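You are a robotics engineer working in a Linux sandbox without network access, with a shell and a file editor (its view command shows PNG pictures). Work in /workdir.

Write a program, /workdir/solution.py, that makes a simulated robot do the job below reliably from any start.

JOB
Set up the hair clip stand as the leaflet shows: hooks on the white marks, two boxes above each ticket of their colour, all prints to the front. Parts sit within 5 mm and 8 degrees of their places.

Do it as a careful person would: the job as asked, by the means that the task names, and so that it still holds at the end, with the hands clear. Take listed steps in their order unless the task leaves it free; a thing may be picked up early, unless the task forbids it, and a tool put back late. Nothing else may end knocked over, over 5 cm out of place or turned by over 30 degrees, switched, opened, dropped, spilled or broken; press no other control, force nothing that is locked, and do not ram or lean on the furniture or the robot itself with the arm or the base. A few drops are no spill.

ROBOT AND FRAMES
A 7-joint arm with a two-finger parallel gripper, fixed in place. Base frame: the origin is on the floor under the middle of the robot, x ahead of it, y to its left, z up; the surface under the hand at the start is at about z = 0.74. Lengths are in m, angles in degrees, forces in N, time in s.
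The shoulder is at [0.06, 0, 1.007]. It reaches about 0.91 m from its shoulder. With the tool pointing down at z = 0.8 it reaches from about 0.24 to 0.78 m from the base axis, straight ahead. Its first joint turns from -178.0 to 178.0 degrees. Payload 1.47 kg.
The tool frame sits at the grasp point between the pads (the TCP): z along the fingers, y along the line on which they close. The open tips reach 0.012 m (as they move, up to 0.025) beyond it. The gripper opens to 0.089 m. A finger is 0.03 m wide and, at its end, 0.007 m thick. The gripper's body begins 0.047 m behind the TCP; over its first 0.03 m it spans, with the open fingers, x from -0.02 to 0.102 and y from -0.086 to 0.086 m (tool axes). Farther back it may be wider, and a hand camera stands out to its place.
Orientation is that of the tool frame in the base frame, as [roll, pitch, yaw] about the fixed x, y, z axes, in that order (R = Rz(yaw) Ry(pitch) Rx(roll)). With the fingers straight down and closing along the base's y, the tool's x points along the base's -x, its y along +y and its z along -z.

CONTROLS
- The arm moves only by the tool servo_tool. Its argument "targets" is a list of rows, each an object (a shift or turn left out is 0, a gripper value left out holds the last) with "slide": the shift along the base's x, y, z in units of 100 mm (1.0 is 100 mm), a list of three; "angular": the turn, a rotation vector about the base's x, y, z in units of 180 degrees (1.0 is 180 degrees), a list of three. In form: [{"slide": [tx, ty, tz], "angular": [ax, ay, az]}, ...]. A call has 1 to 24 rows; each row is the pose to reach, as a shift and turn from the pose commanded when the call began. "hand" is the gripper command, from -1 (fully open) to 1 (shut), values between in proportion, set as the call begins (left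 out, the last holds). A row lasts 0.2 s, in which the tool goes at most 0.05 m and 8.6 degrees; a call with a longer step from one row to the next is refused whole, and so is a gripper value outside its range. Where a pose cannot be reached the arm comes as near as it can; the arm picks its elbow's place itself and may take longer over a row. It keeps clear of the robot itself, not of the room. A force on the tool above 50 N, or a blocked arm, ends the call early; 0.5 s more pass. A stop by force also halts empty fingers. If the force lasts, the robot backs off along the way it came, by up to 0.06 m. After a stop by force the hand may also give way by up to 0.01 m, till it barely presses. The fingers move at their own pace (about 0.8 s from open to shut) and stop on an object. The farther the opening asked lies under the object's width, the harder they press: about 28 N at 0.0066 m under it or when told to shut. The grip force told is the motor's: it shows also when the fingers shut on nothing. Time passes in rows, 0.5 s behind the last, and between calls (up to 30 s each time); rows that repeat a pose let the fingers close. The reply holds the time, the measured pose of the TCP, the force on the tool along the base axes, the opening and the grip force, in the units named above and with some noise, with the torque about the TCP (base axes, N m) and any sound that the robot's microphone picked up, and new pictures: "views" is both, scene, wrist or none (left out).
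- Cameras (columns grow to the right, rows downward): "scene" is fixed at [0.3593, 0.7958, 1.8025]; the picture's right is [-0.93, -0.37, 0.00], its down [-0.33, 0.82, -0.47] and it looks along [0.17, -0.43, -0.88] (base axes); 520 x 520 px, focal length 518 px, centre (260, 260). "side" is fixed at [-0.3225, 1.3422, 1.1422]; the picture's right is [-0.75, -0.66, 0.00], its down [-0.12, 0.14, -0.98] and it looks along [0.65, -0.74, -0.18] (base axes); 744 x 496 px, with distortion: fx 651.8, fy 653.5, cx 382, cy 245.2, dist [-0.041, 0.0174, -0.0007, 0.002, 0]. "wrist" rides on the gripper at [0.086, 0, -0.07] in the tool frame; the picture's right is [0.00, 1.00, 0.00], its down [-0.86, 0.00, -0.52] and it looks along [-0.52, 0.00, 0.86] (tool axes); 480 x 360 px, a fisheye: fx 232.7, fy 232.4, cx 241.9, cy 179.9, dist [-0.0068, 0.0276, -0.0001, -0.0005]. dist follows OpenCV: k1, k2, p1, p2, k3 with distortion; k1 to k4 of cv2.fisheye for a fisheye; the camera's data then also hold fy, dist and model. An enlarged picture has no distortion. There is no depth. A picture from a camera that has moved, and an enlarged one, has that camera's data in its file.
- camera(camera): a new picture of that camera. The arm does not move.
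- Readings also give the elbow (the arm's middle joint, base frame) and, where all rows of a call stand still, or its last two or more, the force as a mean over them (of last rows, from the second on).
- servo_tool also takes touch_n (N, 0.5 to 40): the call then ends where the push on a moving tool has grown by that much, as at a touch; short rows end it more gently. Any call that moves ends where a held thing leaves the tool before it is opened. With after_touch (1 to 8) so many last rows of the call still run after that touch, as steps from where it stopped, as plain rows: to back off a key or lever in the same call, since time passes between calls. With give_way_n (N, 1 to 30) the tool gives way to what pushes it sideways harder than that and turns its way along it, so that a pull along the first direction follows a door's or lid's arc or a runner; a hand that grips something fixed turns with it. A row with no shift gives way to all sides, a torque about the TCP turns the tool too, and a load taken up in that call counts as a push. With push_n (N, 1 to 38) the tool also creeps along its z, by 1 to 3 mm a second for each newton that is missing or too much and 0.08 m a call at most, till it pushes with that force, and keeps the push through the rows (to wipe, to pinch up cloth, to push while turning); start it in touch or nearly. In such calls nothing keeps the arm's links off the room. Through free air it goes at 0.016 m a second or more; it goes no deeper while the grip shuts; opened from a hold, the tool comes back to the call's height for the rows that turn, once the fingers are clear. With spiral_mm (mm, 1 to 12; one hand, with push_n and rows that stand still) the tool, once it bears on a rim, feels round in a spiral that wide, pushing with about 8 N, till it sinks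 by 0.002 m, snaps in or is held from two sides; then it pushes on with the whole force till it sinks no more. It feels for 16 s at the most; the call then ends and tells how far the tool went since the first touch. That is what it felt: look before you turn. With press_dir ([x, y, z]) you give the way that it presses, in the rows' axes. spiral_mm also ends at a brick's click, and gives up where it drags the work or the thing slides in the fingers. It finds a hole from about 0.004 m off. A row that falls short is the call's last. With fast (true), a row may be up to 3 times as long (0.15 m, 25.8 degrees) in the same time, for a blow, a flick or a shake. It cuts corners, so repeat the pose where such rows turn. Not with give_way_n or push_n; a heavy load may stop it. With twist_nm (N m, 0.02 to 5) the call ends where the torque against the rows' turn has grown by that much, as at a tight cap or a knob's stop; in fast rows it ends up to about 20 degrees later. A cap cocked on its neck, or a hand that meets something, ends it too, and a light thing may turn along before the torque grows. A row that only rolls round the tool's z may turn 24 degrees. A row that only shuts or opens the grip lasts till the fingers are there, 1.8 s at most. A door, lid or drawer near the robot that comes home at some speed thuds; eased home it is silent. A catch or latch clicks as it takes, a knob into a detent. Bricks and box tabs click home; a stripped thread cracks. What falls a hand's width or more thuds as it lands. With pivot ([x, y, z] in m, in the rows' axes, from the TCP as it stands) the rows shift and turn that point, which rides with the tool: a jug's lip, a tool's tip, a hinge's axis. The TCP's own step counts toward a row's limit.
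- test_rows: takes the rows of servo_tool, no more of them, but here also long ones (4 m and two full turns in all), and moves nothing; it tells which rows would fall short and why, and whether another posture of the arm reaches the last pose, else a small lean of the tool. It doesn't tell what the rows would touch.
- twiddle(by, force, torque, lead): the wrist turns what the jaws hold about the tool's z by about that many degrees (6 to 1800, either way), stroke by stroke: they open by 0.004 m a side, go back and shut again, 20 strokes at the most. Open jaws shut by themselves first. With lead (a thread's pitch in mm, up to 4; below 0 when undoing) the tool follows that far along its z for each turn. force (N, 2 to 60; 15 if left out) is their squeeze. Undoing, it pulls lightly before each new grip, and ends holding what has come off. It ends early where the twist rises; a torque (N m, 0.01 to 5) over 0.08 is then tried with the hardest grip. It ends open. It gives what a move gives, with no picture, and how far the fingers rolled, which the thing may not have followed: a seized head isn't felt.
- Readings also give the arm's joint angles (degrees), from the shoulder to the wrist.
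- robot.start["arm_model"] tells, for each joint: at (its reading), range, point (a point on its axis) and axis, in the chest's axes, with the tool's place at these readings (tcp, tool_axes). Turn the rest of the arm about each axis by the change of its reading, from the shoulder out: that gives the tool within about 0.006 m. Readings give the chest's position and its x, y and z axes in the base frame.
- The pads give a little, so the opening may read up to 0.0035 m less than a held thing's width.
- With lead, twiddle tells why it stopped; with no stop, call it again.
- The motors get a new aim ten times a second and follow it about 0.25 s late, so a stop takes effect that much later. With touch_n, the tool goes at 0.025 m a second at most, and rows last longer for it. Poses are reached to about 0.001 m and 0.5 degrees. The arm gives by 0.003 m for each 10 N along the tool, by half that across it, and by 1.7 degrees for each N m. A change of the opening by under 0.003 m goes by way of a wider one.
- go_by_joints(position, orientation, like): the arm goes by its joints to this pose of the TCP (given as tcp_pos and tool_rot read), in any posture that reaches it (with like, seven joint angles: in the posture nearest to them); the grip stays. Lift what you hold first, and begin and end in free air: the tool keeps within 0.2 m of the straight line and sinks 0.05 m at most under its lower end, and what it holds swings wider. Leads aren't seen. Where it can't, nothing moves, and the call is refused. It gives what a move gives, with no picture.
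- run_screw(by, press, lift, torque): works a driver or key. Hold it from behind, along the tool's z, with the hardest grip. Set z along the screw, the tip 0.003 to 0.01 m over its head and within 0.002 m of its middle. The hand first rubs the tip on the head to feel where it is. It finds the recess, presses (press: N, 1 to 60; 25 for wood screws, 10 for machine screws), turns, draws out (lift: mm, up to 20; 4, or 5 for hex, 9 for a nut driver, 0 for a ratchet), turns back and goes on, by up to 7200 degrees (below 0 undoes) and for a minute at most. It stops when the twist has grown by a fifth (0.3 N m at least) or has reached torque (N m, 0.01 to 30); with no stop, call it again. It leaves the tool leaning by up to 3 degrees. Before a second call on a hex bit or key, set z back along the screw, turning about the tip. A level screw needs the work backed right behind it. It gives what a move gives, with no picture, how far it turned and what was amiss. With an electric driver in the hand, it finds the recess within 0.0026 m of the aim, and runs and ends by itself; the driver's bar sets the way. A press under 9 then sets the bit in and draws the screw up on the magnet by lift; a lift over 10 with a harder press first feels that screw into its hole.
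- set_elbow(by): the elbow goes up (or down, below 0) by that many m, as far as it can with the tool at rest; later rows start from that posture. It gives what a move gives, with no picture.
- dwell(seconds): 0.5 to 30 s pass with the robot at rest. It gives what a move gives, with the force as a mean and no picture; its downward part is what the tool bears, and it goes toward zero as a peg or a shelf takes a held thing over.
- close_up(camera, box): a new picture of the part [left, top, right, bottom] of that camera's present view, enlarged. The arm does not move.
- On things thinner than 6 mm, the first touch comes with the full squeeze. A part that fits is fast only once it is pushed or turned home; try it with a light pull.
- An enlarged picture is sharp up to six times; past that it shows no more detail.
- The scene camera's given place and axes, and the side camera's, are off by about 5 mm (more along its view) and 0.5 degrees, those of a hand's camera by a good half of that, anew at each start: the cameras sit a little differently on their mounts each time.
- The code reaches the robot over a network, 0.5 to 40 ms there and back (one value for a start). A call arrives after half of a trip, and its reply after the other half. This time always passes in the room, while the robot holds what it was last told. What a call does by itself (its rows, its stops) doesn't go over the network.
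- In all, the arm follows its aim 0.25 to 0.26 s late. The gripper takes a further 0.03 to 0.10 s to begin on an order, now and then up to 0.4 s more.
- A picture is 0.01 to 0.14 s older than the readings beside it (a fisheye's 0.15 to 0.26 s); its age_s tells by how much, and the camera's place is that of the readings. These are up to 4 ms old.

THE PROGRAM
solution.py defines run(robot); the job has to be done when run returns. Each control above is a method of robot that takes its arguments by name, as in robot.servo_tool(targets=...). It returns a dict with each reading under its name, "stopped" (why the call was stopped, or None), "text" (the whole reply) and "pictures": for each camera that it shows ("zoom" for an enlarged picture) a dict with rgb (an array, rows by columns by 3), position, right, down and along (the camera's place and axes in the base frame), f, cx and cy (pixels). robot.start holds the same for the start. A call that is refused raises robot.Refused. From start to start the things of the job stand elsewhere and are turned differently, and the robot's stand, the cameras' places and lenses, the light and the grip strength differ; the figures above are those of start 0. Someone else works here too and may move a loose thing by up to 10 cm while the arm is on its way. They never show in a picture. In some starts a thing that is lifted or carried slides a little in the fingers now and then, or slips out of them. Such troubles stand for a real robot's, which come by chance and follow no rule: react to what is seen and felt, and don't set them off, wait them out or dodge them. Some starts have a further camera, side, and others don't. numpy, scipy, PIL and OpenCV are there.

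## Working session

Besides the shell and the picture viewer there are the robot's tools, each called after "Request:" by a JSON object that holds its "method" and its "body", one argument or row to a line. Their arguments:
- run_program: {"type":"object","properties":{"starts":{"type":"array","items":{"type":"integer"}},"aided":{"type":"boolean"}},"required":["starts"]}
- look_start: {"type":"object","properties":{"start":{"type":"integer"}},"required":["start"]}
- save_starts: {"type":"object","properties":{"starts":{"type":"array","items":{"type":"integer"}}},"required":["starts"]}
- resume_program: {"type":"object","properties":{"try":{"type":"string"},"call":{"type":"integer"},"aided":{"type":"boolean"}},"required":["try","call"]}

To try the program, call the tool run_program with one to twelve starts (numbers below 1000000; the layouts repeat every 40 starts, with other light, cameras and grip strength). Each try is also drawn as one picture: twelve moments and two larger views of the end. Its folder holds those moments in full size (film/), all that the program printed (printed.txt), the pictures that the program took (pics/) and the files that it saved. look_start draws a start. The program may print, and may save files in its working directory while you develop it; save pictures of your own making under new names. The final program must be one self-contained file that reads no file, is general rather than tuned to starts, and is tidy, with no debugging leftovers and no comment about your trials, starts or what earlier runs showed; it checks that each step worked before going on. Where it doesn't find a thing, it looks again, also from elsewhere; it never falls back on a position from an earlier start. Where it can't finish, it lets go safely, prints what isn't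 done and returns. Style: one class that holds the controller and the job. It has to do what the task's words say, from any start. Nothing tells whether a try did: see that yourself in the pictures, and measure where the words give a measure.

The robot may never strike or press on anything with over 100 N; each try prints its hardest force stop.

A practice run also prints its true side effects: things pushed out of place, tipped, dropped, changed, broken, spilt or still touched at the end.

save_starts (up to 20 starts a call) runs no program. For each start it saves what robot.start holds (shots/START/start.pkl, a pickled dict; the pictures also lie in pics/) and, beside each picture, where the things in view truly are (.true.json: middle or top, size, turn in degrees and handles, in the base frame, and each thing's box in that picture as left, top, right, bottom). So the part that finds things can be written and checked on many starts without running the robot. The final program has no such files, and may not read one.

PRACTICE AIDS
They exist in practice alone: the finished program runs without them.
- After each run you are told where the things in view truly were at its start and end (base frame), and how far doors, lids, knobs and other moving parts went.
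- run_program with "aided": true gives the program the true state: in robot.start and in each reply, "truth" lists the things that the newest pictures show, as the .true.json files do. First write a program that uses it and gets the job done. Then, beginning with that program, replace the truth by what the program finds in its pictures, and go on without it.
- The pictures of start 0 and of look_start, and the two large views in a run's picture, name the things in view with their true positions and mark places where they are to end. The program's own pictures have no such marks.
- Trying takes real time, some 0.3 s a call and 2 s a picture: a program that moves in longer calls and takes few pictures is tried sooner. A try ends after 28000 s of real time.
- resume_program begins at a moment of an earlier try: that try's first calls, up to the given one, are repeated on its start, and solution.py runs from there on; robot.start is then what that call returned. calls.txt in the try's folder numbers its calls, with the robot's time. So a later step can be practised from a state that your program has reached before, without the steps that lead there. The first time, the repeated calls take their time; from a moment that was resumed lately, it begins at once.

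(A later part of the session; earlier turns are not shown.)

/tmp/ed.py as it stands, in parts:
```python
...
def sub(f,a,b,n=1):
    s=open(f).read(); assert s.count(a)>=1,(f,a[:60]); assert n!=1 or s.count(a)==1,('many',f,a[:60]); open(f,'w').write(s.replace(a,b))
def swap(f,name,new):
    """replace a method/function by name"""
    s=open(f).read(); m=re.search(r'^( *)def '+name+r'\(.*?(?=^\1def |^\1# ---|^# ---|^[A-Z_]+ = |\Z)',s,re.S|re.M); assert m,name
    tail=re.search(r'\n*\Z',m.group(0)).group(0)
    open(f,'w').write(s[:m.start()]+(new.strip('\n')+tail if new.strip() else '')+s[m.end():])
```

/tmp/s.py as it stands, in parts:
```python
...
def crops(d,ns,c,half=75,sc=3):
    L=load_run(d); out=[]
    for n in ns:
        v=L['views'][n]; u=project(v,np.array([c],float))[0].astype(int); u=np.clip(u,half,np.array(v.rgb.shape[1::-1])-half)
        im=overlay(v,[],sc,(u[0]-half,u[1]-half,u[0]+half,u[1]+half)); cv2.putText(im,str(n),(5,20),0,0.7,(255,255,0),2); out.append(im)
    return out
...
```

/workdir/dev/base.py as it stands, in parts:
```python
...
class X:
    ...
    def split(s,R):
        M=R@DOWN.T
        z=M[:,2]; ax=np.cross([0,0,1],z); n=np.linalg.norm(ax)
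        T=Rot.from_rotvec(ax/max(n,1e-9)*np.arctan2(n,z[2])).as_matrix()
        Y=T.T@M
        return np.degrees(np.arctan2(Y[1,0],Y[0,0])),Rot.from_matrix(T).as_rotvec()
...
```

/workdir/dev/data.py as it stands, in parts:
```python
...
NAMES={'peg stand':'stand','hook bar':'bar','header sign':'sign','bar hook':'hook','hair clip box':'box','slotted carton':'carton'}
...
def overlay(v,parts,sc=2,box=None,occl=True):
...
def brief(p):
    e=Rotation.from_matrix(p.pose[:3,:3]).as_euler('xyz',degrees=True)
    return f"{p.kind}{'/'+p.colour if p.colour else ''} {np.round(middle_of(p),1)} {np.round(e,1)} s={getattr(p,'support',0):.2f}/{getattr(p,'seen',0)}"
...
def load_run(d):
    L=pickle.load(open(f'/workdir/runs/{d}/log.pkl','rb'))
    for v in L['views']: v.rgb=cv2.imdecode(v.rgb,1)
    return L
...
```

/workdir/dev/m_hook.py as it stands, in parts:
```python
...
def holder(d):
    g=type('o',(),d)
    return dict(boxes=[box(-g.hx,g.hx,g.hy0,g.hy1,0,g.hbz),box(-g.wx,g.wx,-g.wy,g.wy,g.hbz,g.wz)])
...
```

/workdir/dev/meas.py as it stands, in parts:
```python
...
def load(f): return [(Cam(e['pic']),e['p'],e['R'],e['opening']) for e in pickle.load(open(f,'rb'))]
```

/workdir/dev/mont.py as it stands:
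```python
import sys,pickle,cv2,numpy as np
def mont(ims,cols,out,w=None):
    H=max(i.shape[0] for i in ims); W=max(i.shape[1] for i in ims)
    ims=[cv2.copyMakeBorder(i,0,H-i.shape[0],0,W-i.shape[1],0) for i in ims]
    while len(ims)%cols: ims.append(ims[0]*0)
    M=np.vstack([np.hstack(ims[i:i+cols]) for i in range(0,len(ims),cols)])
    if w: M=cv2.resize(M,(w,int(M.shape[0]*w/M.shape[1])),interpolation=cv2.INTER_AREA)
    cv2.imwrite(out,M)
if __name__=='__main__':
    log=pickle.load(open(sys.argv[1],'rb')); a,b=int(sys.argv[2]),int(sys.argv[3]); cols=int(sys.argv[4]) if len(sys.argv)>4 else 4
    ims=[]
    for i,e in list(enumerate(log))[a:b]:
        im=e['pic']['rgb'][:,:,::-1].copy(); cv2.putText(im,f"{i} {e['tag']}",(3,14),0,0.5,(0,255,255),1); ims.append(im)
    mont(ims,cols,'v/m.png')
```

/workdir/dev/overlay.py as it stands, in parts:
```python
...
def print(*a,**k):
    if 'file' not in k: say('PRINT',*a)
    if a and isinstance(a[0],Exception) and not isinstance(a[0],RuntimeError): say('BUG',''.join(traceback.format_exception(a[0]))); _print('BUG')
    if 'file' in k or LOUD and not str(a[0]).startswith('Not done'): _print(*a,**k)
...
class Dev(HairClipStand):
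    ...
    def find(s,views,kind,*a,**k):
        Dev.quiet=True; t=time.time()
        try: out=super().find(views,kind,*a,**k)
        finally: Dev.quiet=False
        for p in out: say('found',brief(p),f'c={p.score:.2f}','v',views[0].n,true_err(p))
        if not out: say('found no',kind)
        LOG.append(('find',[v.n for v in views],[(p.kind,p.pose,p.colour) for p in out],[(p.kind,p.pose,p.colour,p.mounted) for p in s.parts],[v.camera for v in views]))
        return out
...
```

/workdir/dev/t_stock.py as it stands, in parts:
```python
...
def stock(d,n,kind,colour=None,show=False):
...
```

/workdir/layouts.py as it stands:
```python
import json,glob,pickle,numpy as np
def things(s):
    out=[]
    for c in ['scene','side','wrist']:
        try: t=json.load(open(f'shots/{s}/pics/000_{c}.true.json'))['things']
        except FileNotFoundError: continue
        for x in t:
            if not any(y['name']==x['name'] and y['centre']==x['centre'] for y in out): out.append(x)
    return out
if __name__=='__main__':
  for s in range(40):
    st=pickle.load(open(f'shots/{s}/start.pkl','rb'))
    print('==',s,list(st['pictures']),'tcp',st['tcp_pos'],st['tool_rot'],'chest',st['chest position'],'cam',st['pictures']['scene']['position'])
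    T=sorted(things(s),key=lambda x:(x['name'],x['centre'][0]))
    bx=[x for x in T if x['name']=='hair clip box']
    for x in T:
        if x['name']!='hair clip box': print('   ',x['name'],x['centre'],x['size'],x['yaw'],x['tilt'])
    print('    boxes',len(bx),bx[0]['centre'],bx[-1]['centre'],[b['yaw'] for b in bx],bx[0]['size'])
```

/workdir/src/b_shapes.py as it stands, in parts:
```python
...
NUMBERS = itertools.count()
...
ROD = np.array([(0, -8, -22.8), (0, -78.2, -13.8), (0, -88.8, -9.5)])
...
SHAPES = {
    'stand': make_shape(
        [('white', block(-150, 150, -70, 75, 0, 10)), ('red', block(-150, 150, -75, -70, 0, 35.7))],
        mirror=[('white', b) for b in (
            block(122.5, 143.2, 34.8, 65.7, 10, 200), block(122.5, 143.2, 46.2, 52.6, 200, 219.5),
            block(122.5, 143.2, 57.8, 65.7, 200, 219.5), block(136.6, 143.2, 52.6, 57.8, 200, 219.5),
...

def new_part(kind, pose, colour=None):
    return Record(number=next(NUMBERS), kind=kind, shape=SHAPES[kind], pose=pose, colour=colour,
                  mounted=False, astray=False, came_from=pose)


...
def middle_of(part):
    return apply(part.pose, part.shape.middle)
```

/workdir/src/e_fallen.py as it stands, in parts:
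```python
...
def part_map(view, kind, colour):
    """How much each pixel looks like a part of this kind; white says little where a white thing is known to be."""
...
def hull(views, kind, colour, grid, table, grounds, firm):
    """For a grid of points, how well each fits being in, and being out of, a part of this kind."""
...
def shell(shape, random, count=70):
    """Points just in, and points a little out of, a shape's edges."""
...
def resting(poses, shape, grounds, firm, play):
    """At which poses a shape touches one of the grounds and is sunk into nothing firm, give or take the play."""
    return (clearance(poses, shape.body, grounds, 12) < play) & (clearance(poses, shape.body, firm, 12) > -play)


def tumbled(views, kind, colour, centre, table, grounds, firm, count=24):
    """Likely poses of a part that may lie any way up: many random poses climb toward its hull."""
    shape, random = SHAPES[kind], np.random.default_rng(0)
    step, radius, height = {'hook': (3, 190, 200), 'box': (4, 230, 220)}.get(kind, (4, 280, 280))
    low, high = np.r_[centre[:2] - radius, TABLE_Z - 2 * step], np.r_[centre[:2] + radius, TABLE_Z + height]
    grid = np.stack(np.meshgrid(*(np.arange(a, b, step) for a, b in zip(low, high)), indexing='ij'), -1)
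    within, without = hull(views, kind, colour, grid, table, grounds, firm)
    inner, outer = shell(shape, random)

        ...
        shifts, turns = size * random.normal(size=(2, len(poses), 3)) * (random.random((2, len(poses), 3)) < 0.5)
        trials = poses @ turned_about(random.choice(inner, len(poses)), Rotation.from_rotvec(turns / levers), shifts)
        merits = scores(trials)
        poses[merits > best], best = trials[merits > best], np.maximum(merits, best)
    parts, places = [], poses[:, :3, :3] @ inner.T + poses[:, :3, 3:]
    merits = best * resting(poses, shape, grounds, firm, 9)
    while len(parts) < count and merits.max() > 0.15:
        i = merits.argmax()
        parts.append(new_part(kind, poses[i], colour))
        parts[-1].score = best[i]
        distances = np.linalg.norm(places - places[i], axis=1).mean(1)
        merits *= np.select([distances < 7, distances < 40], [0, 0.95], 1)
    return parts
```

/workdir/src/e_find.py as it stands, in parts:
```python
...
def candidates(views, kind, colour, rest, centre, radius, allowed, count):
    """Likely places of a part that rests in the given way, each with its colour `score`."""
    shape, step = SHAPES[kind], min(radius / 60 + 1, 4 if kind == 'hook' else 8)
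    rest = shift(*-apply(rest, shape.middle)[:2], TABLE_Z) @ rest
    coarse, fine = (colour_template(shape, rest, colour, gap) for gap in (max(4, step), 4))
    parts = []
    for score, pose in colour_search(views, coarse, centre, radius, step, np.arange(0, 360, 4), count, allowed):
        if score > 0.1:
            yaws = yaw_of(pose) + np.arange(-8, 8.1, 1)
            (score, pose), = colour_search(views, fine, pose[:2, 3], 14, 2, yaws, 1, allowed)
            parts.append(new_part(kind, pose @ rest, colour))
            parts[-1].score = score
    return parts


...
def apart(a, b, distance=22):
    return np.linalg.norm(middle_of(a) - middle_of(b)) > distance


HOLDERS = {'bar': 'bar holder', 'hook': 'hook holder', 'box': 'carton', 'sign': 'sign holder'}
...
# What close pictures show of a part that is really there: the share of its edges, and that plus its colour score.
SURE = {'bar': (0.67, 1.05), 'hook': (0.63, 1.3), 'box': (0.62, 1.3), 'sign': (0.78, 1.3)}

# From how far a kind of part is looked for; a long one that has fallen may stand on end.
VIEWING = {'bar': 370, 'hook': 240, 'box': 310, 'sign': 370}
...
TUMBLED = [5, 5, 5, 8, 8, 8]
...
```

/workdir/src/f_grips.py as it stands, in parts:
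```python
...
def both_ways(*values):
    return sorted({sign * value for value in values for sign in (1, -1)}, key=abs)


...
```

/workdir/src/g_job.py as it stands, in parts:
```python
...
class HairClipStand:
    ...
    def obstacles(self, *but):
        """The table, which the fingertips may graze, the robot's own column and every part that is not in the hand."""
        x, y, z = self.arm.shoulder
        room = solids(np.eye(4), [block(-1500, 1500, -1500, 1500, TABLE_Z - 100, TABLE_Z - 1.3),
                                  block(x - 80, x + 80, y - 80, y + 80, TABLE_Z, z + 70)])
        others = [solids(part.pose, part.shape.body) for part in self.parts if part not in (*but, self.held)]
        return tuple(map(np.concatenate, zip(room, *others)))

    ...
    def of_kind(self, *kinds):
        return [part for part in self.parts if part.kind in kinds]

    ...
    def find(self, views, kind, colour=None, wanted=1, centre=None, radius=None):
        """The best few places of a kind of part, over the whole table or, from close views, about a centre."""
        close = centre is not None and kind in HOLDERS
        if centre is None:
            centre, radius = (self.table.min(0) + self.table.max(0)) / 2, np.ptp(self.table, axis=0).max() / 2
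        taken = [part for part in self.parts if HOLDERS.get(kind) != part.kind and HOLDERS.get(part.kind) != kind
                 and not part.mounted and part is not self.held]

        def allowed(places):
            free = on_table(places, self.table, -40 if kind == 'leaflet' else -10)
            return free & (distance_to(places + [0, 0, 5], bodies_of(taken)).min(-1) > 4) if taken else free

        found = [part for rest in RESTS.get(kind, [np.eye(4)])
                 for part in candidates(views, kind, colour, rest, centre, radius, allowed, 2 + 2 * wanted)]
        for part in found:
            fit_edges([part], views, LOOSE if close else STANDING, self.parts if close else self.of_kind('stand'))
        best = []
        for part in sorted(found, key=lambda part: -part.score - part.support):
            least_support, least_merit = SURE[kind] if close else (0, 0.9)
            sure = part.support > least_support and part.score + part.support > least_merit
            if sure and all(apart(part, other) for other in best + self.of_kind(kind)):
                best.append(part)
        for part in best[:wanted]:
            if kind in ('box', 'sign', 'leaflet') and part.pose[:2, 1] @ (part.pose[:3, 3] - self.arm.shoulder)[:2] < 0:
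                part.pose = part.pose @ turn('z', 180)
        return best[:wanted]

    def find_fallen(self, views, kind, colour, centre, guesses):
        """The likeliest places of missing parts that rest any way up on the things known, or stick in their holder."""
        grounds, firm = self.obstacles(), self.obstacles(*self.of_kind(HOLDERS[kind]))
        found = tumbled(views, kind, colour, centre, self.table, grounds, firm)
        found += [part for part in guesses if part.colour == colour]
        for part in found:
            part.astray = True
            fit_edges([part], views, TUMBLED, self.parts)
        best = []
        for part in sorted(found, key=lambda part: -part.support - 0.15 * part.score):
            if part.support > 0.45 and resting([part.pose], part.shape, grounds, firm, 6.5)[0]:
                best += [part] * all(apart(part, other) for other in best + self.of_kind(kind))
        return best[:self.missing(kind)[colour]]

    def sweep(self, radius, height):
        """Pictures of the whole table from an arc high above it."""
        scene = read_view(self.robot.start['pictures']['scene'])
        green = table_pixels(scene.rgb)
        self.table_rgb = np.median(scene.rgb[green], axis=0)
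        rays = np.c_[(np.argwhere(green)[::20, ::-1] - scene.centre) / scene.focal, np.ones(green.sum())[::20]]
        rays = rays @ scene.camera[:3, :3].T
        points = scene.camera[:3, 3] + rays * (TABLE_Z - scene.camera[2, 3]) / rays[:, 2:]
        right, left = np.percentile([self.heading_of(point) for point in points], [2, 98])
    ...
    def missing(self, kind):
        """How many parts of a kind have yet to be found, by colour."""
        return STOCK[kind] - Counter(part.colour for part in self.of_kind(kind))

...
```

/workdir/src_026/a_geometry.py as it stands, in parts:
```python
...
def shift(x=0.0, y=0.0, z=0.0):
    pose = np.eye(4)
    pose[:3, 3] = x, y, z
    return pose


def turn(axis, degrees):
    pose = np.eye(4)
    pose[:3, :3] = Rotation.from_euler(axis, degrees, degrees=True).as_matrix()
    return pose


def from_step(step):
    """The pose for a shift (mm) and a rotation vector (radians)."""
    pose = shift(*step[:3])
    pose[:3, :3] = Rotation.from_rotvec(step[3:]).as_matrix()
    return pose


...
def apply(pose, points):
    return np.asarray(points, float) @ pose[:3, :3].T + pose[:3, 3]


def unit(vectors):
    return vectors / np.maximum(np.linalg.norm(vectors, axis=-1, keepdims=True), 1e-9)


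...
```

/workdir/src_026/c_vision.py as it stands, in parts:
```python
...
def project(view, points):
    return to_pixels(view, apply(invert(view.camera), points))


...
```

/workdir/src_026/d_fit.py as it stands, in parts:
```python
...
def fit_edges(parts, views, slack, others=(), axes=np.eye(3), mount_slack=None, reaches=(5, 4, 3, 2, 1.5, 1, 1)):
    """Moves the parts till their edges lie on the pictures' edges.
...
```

```bash
cd /workdir; cat dev/ed.py; cat dev/env.py; python3 - <<'E'
exec(open('dev/ed.py').read())
sub('src/e_fallen.py','''def tumbled(views''','''def look_alikes(kind):
    """Shifts and turns of a part after which much of it is where it was."""
    if kind == 'hook':
        along = unit(ROD[1] - ROD[0])
        return [shift(*ROD[0] + slide * along) @ from_step(np.r_[0, 0, 0, np.radians(spin) * along]) @ shift(*-ROD[0])
                for spin in range(0, 360, 45) for slide in both_ways(0, 10)]
    if kind == 'box':
        return [shift(z=rise) @ turn('y', spin) @ shift(z=-pivot)
                for spin in range(0, 360, 90) for pivot, rise in ((36, 36), (36, 26), (36, 46), (50, 50))]
    spins = (0, 45, 90, 135) if kind == 'bar' else (0,)
    return [shift(x=slide) @ turn('x', spin) for spin in spins for slide in both_ways(0, 10, 22, 45, 80)]


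def tumbled(views''')
swap('src/g_job.py','find_fallen','''    def find_fallen(self, views, kind, colour, centre, guesses):
        """The likeliest places of missing parts that rest any way up on the things known, or stick in their holder."""
        grounds, firm = self.obstacles(), self.obstacles(*self.of_kind(HOLDERS[kind], kind))
        found = tumbled(views, kind, colour, centre, self.table, grounds, firm)
        found += [part for part in guesses if part.colour == colour]
        fitted = []
        for _ in range(3):
            for part in found:
                part.astray = True
                fit_edges([part], views, TUMBLED, self.parts)
            fitted += [part for part in found if part.seen > LEAST_SEEN and part.support > 0.35]
            fitted.sort(key=lambda part: -part.support - 0.15 * part.score)
            leaders = [part for part in fitted[:2] if part in found and fitted[0].support < 0.78]
            found = [new_part(kind, part.pose @ change, colour, part.score)
                     for part in leaders for change in look_alikes(kind)]
            found = [part for part in found if resting([part.pose], part.shape, grounds, firm, 12)[0]]
        best = []
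        for part in fitted:
            if part.support > 0.45 and resting([part.pose], part.shape, grounds, firm, 6.5)[0]:
                best += [part] * all(apart(part, other) for other in best + self.of_kind(kind))
        return best[:self.missing(kind)[colour]]
''')
sub('src/b_shapes.py','''def new_part(kind, pose, colour=None):
    return Record(number=next(NUMBERS), kind=kind, shape=SHAPES[kind], pose=pose, colour=colour,
''','''def new_part(kind, pose, colour=None, score=0.0):
    return Record(number=next(NUMBERS), kind=kind, shape=SHAPES[kind], pose=pose, colour=colour, score=score,
''')
sub('src/e_fallen.py','''        parts.append(new_part(kind, poses[i], colour))
        parts[-1].score = best[i]
''','''        parts.append(new_part(kind, poses[i], colour, best[i]))
''')
sub('src/e_find.py','''            parts.append(new_part(kind, pose @ rest, colour))
            parts[-1].score = score
''','''            parts.append(new_part(kind, pose @ rest, colour, score))
''')
sub('src/e_find.py''',''''sign': (0.78, 1.3)}
''',''''sign': (0.78, 1.3)}
LEAST_SEEN = 110
''')
sub('src/g_job.py','''            least_support, least_merit = SURE[kind] if close else (0, 0.9)
            sure = part.support > least_support and part.score + part.support > least_merit
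''','''            least_support, least_merit, least_seen = (*SURE[kind], LEAST_SEEN) if close else (0, 0.9, 0)
            sure = part.support > least_support and part.score + part.support > least_merit and part.seen > least_seen
''')
E
grep -n "class Record" -A6 src/a_geometry.py; grep -n "def both_ways" -A3 src/*.py
```

```text
import re
def sub(f,a,b,n=1):
    s=open(f).read(); assert s.count(a)>=1,(f,a[:60]); assert n!=1 or s.count(a)==1,('many',f,a[:60]); open(f,'w').write(s.replace(a,b))
def swap(f,name,new):
    """replace a method/function by name"""
    s=open(f).read(); m=re.search(r'^( *)def '+name+r'\(.*?(?=^\1def |^\1# ---|^# ---|^[A-Z_]+ = |\Z)',s,re.S|re.M); assert m,name
    tail=re.search(r'\n*\Z',m.group(0)).group(0)
    open(f,'w').write(s[:m.start()]+(new.strip('\n')+tail if new.strip() else '')+s[m.end():])
import glob,time
for _f in sorted(glob.glob('/workdir/src/[a-y]_*.py')): exec(compile(open(_f).read(),_f,'exec'))
exec(open('/workdir/dev/data.py').read())
src/f_grips.py:90:def both_ways(*values):
src/f_grips.py-91-    return sorted({sign * value for value in values for sign in (1, -1)}, key=abs)
src/f_grips.py-92-
src/f_grips.py-93-
```

```bash
cd /workdir; python3 - <<'E'
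exec(open('dev/ed.py').read())
sub('src/g_job.py','self.obstacles(*self.of_kind(HOLDERS[kind], kind))','self.obstacles(*self.of_kind(HOLDERS[kind]))')
E
export OMP_NUM_THREADS=1 OPENBLAS_NUM_THREADS=1
(python3 dev/t_stock.py '029_start0 33 hook' '029_start23 76 hook' '029_start23 25 bar'  '028_start24 48 hook' > /tmp/o1 2>&1 &
python3 dev/t_stock.py '029_start17 21 bar' '029_start23 48 bar' '029_start17 51 hook' '028_start7 58 box purple' > /tmp/o2 2>&1; wait); cat /tmp/o1 /tmp/o2 | cut -c1-220
```

```text
029_start0 33 16s 7 missing {}
    hook [496.5 429.4 775.7] [  1.4   0.  -10.9] s=0.82/297  
    hook [442.7 439.8 776. ] [  0.7  -0.8 -10.7] s=0.81/232  
    hook [628.2 187.6 755.8] [16.5  0.1 25. ] s=0.70/644 astray 
    truth [([0.629, 0.186, 0.757], -154.0, 166)]
    ok [6.7, 4.4] m1.14 4s
029_start23 76 17s 7 missing {None: 1}
    hook [393.6 533.1 774.5] [-0.4  0.3 13.2] s=0.80/335  old
    hook [339.8 520.6 774.4] [ 0.2  0.6 13.5] s=0.77/309  old
    truth [([0.595, 0.277, 0.758], -4.0, 11)]
029_start23 25 28s 7 missing {}
    bar [525.3 572.1 769. ] [ -78.7  -10.8 -176.3] s=0.72/1839 astray 
    truth [([0.526, 0.573, 0.769], -176.0, 90)]
    ok [8.6] m1.14 4s
028_start24 48 10s 3 missing {}
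    hook [505.4 358.9 772.6] [ 0.4 -0.3 -8. ] s=0.86/235  
    hook [401.  373.1 774.3] [ 0.6  0.5 -8.2] s=0.81/245  
    hook [597.1 313.1 750.6] [174.3   0.4 -79.3] s=0.82/395 astray 
    ok [6.7, 6.4, 3.3] m1.10 18s
029_start17 21 15s 7 missing {None: 1}
    truth [([0.47, 0.446, 0.764], 6.0, 84)]
029_start23 48 32s 7 missing {}
    bar [516.5 562.8 769.5] [  79.1  -11.8 -178.9] s=0.68/1751 astray 
    truth [([0.517, 0.563, 0.77], -179.0, 89)]
    ok [8.4] m1.14 7s
029_start17 51 12s 3 missing {}
    hook [340.8 434.4 774.6] [-0.4 -0.   8.7] s=0.78/344  old
    hook [395.4 443.7 773.6] [1.  0.1 9. ] s=0.98/146  
    hook [467.9 350.4 766.5] [-175.9   13.5  -88.7] s=0.78/130 astray 
    ok [12.6, 5.9, 3.4] m1.01 4s
028_start7 58 15s 7 missing {}
    box/pink [620.7 -11.5 794.4] [  0.    0.  -99.6] s=0.67/790  old
    box/orange [664.2 -18.7 794.4] [ -0.    0.  -99.3] s=0.74/639  old
    box/purple [577.   -4.4 794.4] [ -0.    0.  -99.2] s=0.72/738  
    box/orange [533.6   2.8 794.4] [  0.    0.  -98.9] s=0.73/749  
    box/pink [493.1  10.2 794.4] [ -0.   -0.  -98.8] s=0.63/436  old
    box/purple [471.1  12.5 810.5] [-32.1   0.3 -99.7] s=0.77/794 astray 
    truth [([0.47, 0.013, 0.81], -100.0, 33)]
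    ok [4.0] m1.06 1s
```

```bash
cd /workdir; cat /tmp/s.py; python3 - <<'E'
exec(open('/tmp/s.py').read())
crops('029_start0',[33,34,35,36,37,38,39],[629,186,757])
E
```

```text
exec(open('/workdir/dev/env.py').read())
def crops(d,ns,c,half=75,sc=3):
    L=load_run(d); out=[]
    for n in ns:
        v=L['views'][n]; u=project(v,np.array([c],float))[0].astype(int); u=np.clip(u,half,np.array(v.rgb.shape[1::-1])-half)
        im=overlay(v,[],sc,(u[0]-half,u[1]-half,u[0]+half,u[1]+half)); cv2.putText(im,str(n),(5,20),0,0.7,(255,255,0),2); out.append(im)
    return out
if __name__=='__main__':
    a=crops('028_start7',[58,60,61,63],[470,13,800]); b=crops('028_start2',[107,109,110,112],[177,-422,796])
    cv2.imwrite('v/a.png',np.vstack([np.hstack(a),np.hstack(b)]))
```

View /workdir/v/a.png

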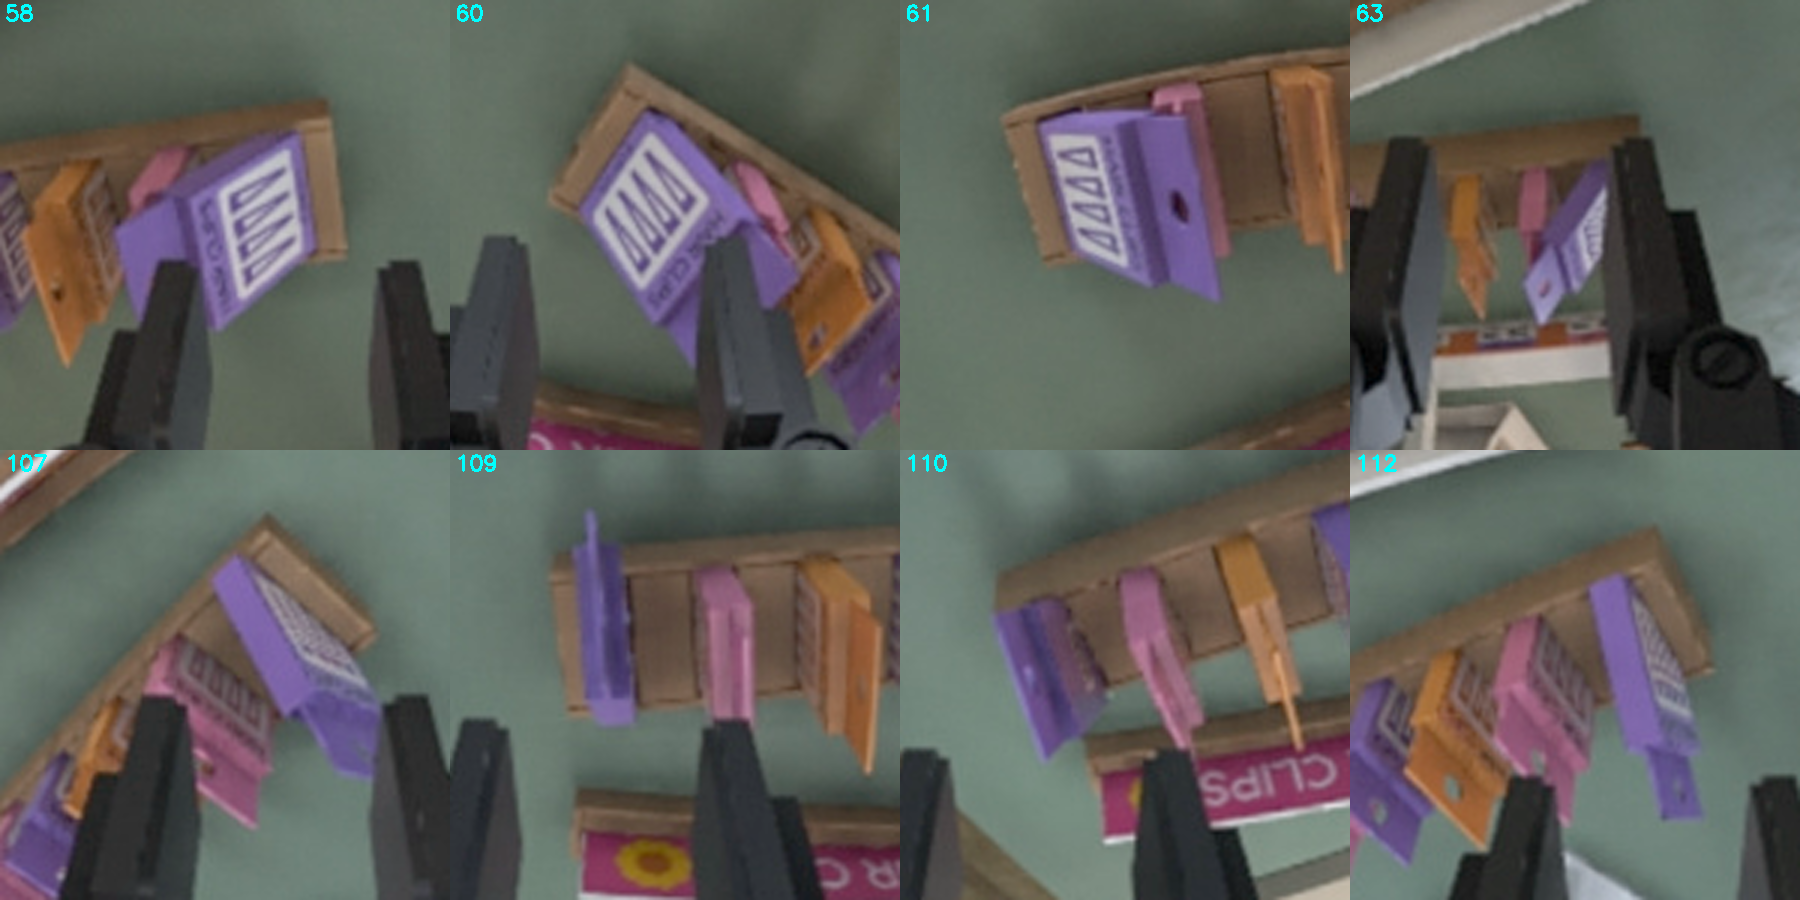

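```bash
cd /workdir; grep -n "def overlay" -A16 dev/data.py; cat > dev/crop.py <<'E'
"""python3 dev/crop.py RUN x,y,z n,n,n [half]"""
exec(open('/workdir/dev/env.py').read())
def crops(V,c,half=50,sc=3,parts=()):
    out=[]
    for v in V:
        u=project(v,np.array([c],float))[0].astype(int); u=np.clip(u,half,np.array(v.rgb.shape[1::-1])-half)
        im=overlay(v,list(parts),sc,(u[0]-half,u[1]-half,u[0]+half,u[1]+half)); cv2.putText(im,str(v.n),(5,20),0,0.7,(255,255,0),2); out.append(im)
    return out
def grid(ims,n=4):
    ims=ims+[ims[0]*0]*(-len(ims)%n); cv2.imwrite('/workdir/v/a.png',np.vstack([np.hstack(ims[i:i+n]) for i in range(0,len(ims),n)]))
if __name__=='__main__' and len(sys.argv)>3:
    L=load_run(sys.argv[1]); half=int(sys.argv[4]) if len(sys.argv)>4 else 50
    grid(crops([L['views'][int(n)] for n in sys.argv[3].split(',')],eval(sys.argv[2]),half,150/half if half in(25,30,50,75,150) else 3))
E
sed -i 's|150/half if half in(25,30,50,75,150) else 3|max(1,150//half)|' dev/crop.py
python3 - <<'E'
exec(open('dev/crop.py').read())
a=crops([load_run('029_start0')['views'][n] for n in (33,34,36,37,38,39)],[629,186,757]); b=crops([load_run('029_start23')['views'][n] for n in (76,77,79,80,81,82)],[595,277,758]); grid(a+b)
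E
```

```text
26:def overlay(v,parts,sc=2,box=None,occl=True):
27-    h,w=v.rgb.shape[:2]; x0,y0,x1,y1=box or (0,0,w,h)
28-    im=cv2.resize((255*(v.rgb[y0:y1,x0:x1,::-1]/255)**.75).astype(np.uint8),None,fx=sc,fy=sc,interpolation=cv2.INTER_CUBIC)
29-    for p in parts:
30-        P=outline(v,p)[0]
31-        if occl: P=P[in_sight(v,P,parts)]
32-        for u in project(v,P)-[x0,y0]:
33-            if np.abs(u).max()<3000: cv2.circle(im,tuple(((u+.5)*sc*8-4).astype(int)),8,(0,0,255) if p.kind!='box' else (0,255,255),-1,cv2.LINE_AA,3)
34-    return im
35-def brief(p):
36-    e=Rotation.from_matrix(p.pose[:3,:3]).as_euler('xyz',degrees=True)
37-    return f"{p.kind}{'/'+p.colour if p.colour else ''} {np.round(middle_of(p),1)} {np.round(e,1)} s={getattr(p,'support',0):.2f}/{getattr(p,'seen',0)}"
38-np.set_printoptions(precision=2,suppress=True,linewidth=200)
39-def load_run(d):
40-    L=pickle.load(open(f'/workdir/runs/{d}/log.pkl','rb'))
41-    for v in L['views']: v.rgb=cv2.imdecode(v.rgb,1)
42-    return L
```

View /workdir/v/a.png

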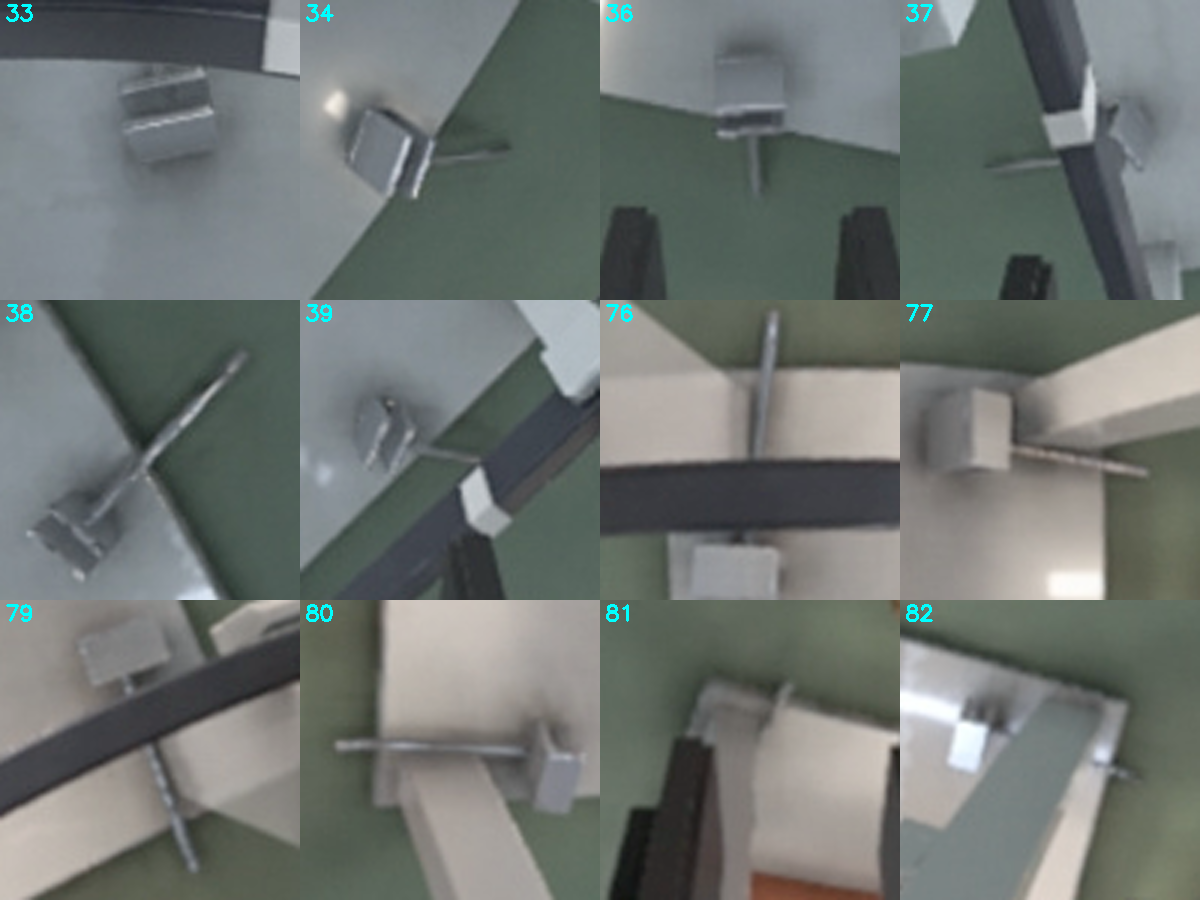

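```bash
cd /workdir; python3 - <<'E'
exec(open('dev/ed.py').read())
sub('src/e_fallen.py','''        along = unit(ROD[1] - ROD[0])
        return [shift(*ROD[0] + slide * along) @ from_step(np.r_[0, 0, 0, np.radians(spin) * along]) @ shift(*-ROD[0])
                for spin in range(0, 360, 45) for slide in both_ways(0, 10)]
''','''        return [shift(*pivot + [0, slide, 0]) @ from_step(np.r_[0, 0, 0, np.radians(spin) * unit(ROD[1] - pivot)])
                @ shift(*-pivot) for pivot in (ROD[0], np.array([0, 0, -14]))
                for spin in range(0, 360, 90) for slide in both_ways(0, 10)]
''')
E
cat > /tmp/c.py <<'E'
exec(open('/workdir/dev/t_stock.py').read().replace("__name__=='__main__'","0"))
a=sys.argv[1].split(); c=np.array(eval(sys.argv[2]),float)
_f=fit_edges
def fit_edges(parts,views,slack,*x,**k):
    b=brief(parts[0]); m=_f(parts,views,slack,*x,**k); p=parts[0]
    if np.linalg.norm(middle_of(p)-c)<float(sys.argv[3]) and slack is TUMBLED and len(views)>3: print('  ',b.split(' s=')[0],'->',brief(p),f'{p.score:.2f}')
    return m
J,V=stock(a[0],int(a[1]),*a[2:])
E
export OMP_NUM_THREADS=1 OPENBLAS_NUM_THREADS=1
python3 /tmp/c.py '029_start0 33 hook' 629,186,757 3.5 > /tmp/o1 2>&1 &
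python3 /tmp/c.py '029_start23 76 hook' 595,277,758 30 > /tmp/o2 2>&1; wait; cat /tmp/o1 /tmp/o2 | cut -c1-170 | head -50
```

```text
   hook [634.  181.5 763.3] [ 7.1 14.8 31.3] -> hook [629.5 184.4 758.5] [10.5  1.  25.2] s=0.61/640 0.84
   hook [629.5 184.4 758.5] [10.5  1.  25.2] -> hook [628.2 187.6 755.8] [16.5  0.1 25. ] s=0.70/644 0.84
   hook [625.4 193.3 760.3] [10.5  1.  25.2] -> hook [628.3 187.3 756.5] [11.6  0.2 24.9] s=0.69/623 0.84
   hook [629.5 184.4 758.5] [10.5  1.  25.2] -> hook [628.2 187.6 755.8] [16.5  0.1 25. ] s=0.70/644 0.84
   hook [625.4 193.3 760.3] [10.5  1.  25.2] -> hook [628.3 187.3 756.5] [11.6  0.2 24.9] s=0.69/623 0.84
   hook [629.7 184.4 758.7] [ 84.4 -79.6 -59.1] -> hook [628.4 186.9 759. ] [ 81.  -77.8 -57.1] s=0.61/775 0.84
   hook [629.6 184.3 758.9] [ 169.8   -1.  -154.8] -> hook [628.6 187.  758.4] [ 167.3   -0.2 -154.9] s=0.77/774 0.84
   hook [629.4 184.2 758.7] [ 95.9  79.6 120.9] -> hook [628.9 187.6 757.4] [ 80.8  75.8 107. ] s=0.59/748 0.84
029_start0 33 15s 7 missing {}
    hook [496.5 429.4 775.7] [  1.4   0.  -10.9] s=0.82/297  
    hook [442.7 439.8 776. ] [  0.7  -0.8 -10.7] s=0.81/232  
    hook [628.6 187.  758.4] [ 167.3   -0.2 -154.9] s=0.77/774 astray 
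    truth [([0.629, 0.186, 0.757], -154.0, 166)]
   hook [603.7 293.1 760.4] [175.4  -4.6 -26.9] -> hook [604.8 292.5 762.3] [178.5  -1.2 -30.1] s=0.35/749 0.76
   hook [587.7 299.1 756.2] [169.7   0.3  -2.9] -> hook [587.9 297.8 754.1] [168.7   4.5  -1.6] s=0.43/652 0.67
   hook [602.2 291.4 758.1] [  4.6   0.  153.6] -> hook [604.2 291.3 760.1] [  0.8  -4.1 152.6] s=0.37/602 0.66
   hook [586.3 273.  786.6] [173.6  -1.8 168.4] -> hook [588.6 273.9 784.2] [168.1   3.8 168.6] s=0.33/750 0.67
029_start23 76 16s 7 missing {None: 1}
    hook [393.6 533.1 774.5] [-0.4  0.3 13.2] s=0.80/335  old
    hook [339.8 520.6 774.4] [ 0.2  0.6 13.5] s=0.77/309  old
    truth [([0.595, 0.277, 0.758], -4.0, 11)]
```

```bash
cd /workdir; cat > /tmp/c2.py <<'E'
exec(open('/workdir/dev/t_stock.py').read().replace("__name__=='__main__'","0"))
exec(open('/workdir/dev/crop.py').read().split('\n',2)[2].replace("__name__=='__main__'","0"))
_t=tumbled; A=[]
def tumbled(*a,**k):
    r=_t(*a,**k); A.append((a,r)); return r
J,V=stock('029_start23',76,'hook')
(views,kind,colour,centre,table,grounds,firm),R=A[-1]
for p in R: print(brief(p),f'{p.score:.2f}')
pose=turn('z',-4)@turn('x',11); pose=shift(*np.array([595,277,757.5])-apply(pose,SHAPES['hook'].middle))@pose
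p=new_part('hook',pose); fit_edges([p],views,TUMBLED,J.parts); print('truth',brief(p))
inner,outer=shell(p.shape,np.random.default_rng(0))
w,_=hull(views,kind,colour,apply(p.pose,inner)[None,None],table,grounds,firm); _,o=hull(views,kind,colour,apply(p.pose,outer)[None,None],table,grounds,firm); print(w[1,1,1:-1].mean(),o[1,1,1:-1].mean())
ims=crops(views,[595,277,758],75,2)
for v in views: v.keep=v.rgb
M=[part_map(v,'hook',None) for v in views]
for v,m in zip(views,M): v.rgb=np.dstack([(m*255).astype(np.uint8)]*3)
ims2=crops(views,[595,277,758],75,2)
grid([x for pair in zip(ims,ims2) for x in pair][:12])
E
python3 /tmp/c2.py | cut -c1-120
```

```text
029_start23 76 16s 7 missing {None: 1}
    hook [393.6 533.1 774.5] [-0.4  0.3 13.2] s=0.80/335  old
    hook [339.8 520.6 774.4] [ 0.2  0.6 13.5] s=0.77/309  old
    truth [([0.595, 0.277, 0.758], -4.0, 11)]
hook [598.2 308.1 794.7] [-78.6 -19.5  -0.4] s=0.50/542 0.79
hook [604.8 292.5 762.3] [178.5  -1.2 -30.1] s=0.35/749 0.76
hook [606.5 319.2 791.4] [-96.4  -9.7  -1.7] s=0.40/475 0.78
hook [606.6 344.5 770.2] [ 19.   -4.9 155.8] s=0.33/640 0.71
hook [573.8 270.1 784.3] [-176.6    1.   154.4] s=0.31/710 0.70
hook [593.9 219.  761. ] [ 1.8 -0.7 13.3] s=0.34/736 0.69
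hook [565.9 279.3 781.9] [173.2  11.6 138.2] s=0.28/693 0.70
hook [604.1 370.1 792.6] [-79.6   6.1 -90.9] s=0.32/540 0.62
hook [580.5 259.4 798.3] [-92.4   9.8 123.6] s=0.32/720 0.67
hook [577.8 272.3 797.5] [-168.3   -6.7  153.1] s=0.28/784 0.70
hook [606.8 331.4 797.7] [-117.4   -5.2    1. ] s=0.33/612 0.70
hook [577.6 381.8 755.9] [177.3  -3.9  78.5] s=0.36/672 0.61
hook [587.9 297.8 754.1] [168.7   4.5  -1.6] s=0.43/652 0.67
hook [602.2 345.  759.8] [-177.4  -13.6   12.9] s=0.34/553 0.69
hook [551.8 299.2 782.1] [170.4  23.6 101.3] s=0.28/623 0.69
hook [598.9 315.  796.1] [-92.1  -1.2  14.5] s=0.39/503 0.69
hook [600.8 226.2 749.4] [22.5 -0.5 25.6] s=0.25/754 0.66
hook [553.2 289.9 784. ] [-172.7   32.2  115.7] s=0.31/618 0.68
hook [606.2 369.8 794.5] [-96.4  -6.3  90.5] s=0.30/546 0.57
hook [604.2 291.3 760.1] [  0.8  -4.1 152.6] s=0.37/602 0.66
hook [616.1 297.5 801.4] [-65.5  14.1   3.3] s=0.31/488 0.65
hook [588.6 273.9 784.2] [168.1   3.8 168.6] s=0.33/750 0.67
hook [581.2 264.  797. ] [-93.5 -15.6 -44.8] s=0.31/727 0.65
hook [605.5 344.1 768.7] [  -3.3   10.  -172.8] s=0.30/491 0.68
hook [516.8 290.8 900.2] [-170.6  -14.9  -91.4] s=0.42/490 0.76
truth hook [594.4 277.  759.3] [10.7 -0.1 -4.6] s=0.77/615
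0.6986032 -0.2282441
```

View /workdir/v/a.png

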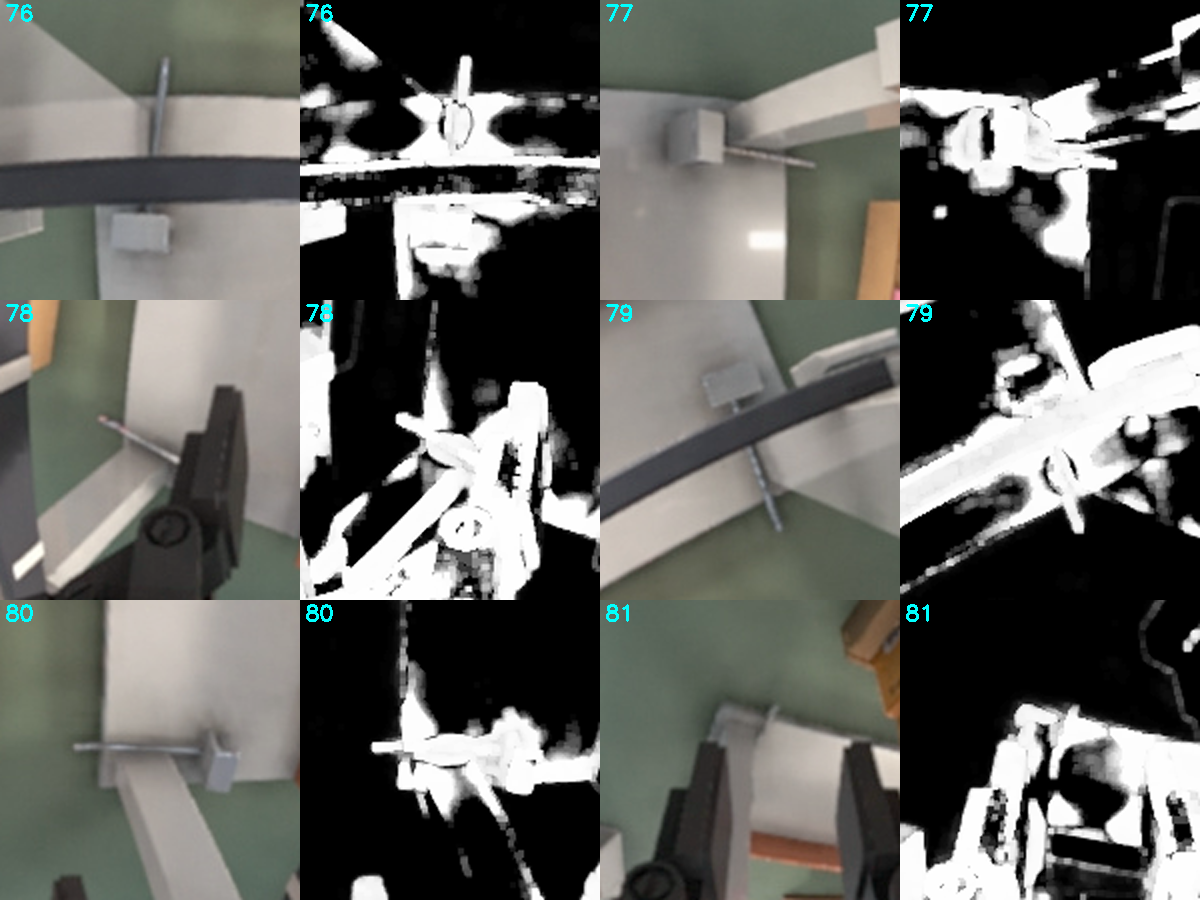

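```bash
cd /workdir; ls dev; python3 - <<'E'
exec(open('/workdir/dev/env.py').read())
for f in sorted(glob.glob('runs/02*/log.pkl')):
    L=pickle.load(open(f,'rb')); out=[]
    for e in L['log']:
        if e[0]=='fallen' and len(e)>6 and e[5][0]=='hook':
            known=[apply(p[1],SHAPES['hook'].middle) for p in e[3] if p[0]=='hook']
            T=[x for x in e[6] if NAMES.get(x['name'])=='hook' and np.linalg.norm(np.multiply(x['centre'],1000)[:2]-e[5][2][:2])<170 and all(np.linalg.norm(np.multiply(x['centre'],1000)-k)>15 for k in known)]
            if T: out.append((e[1][0],len(e[1]),T[0]['tilt']))
    if out: print(f.split('/')[1],out[:12])
E
```

```text
__pycache__
base.py
cal0.npy
crop.py
data.py
ed.py
env.py
geo.py
ins.py
judge.py
kin.py
m_hook.py
m_hook2.py
m_stand.py
m_stand2.py
meas.py
mont.py
overlay.py
resume.txt
shapefit.py
sheet.py
t_drop.py
t_fallen.py
t_plan.py
t_stock.py
x_bias.py
x_calib.py
x_dragtest.py
x_drop.py
x_insp.py
x_leaf.py
x_print.py
x_resume.py
x_upto.py
021_start15 [(73, 3, 163), (73, 7, 163), (82, 3, 90), (82, 7, 90), (232, 3, 173), (232, 7, 173), (260, 3, 90), (260, 7, 90)]
026_start32 [(50, 3, 38), (50, 7, 38)]
028_start2 [(64, 3, 180), (64, 7, 180), (73, 3, 90), (73, 7, 90)]
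028_start20 [(48, 3, 12), (48, 7, 12)]
029_start23 [(76, 3, 11), (76, 7, 11), (104, 3, 11), (104, 7, 11)]
```

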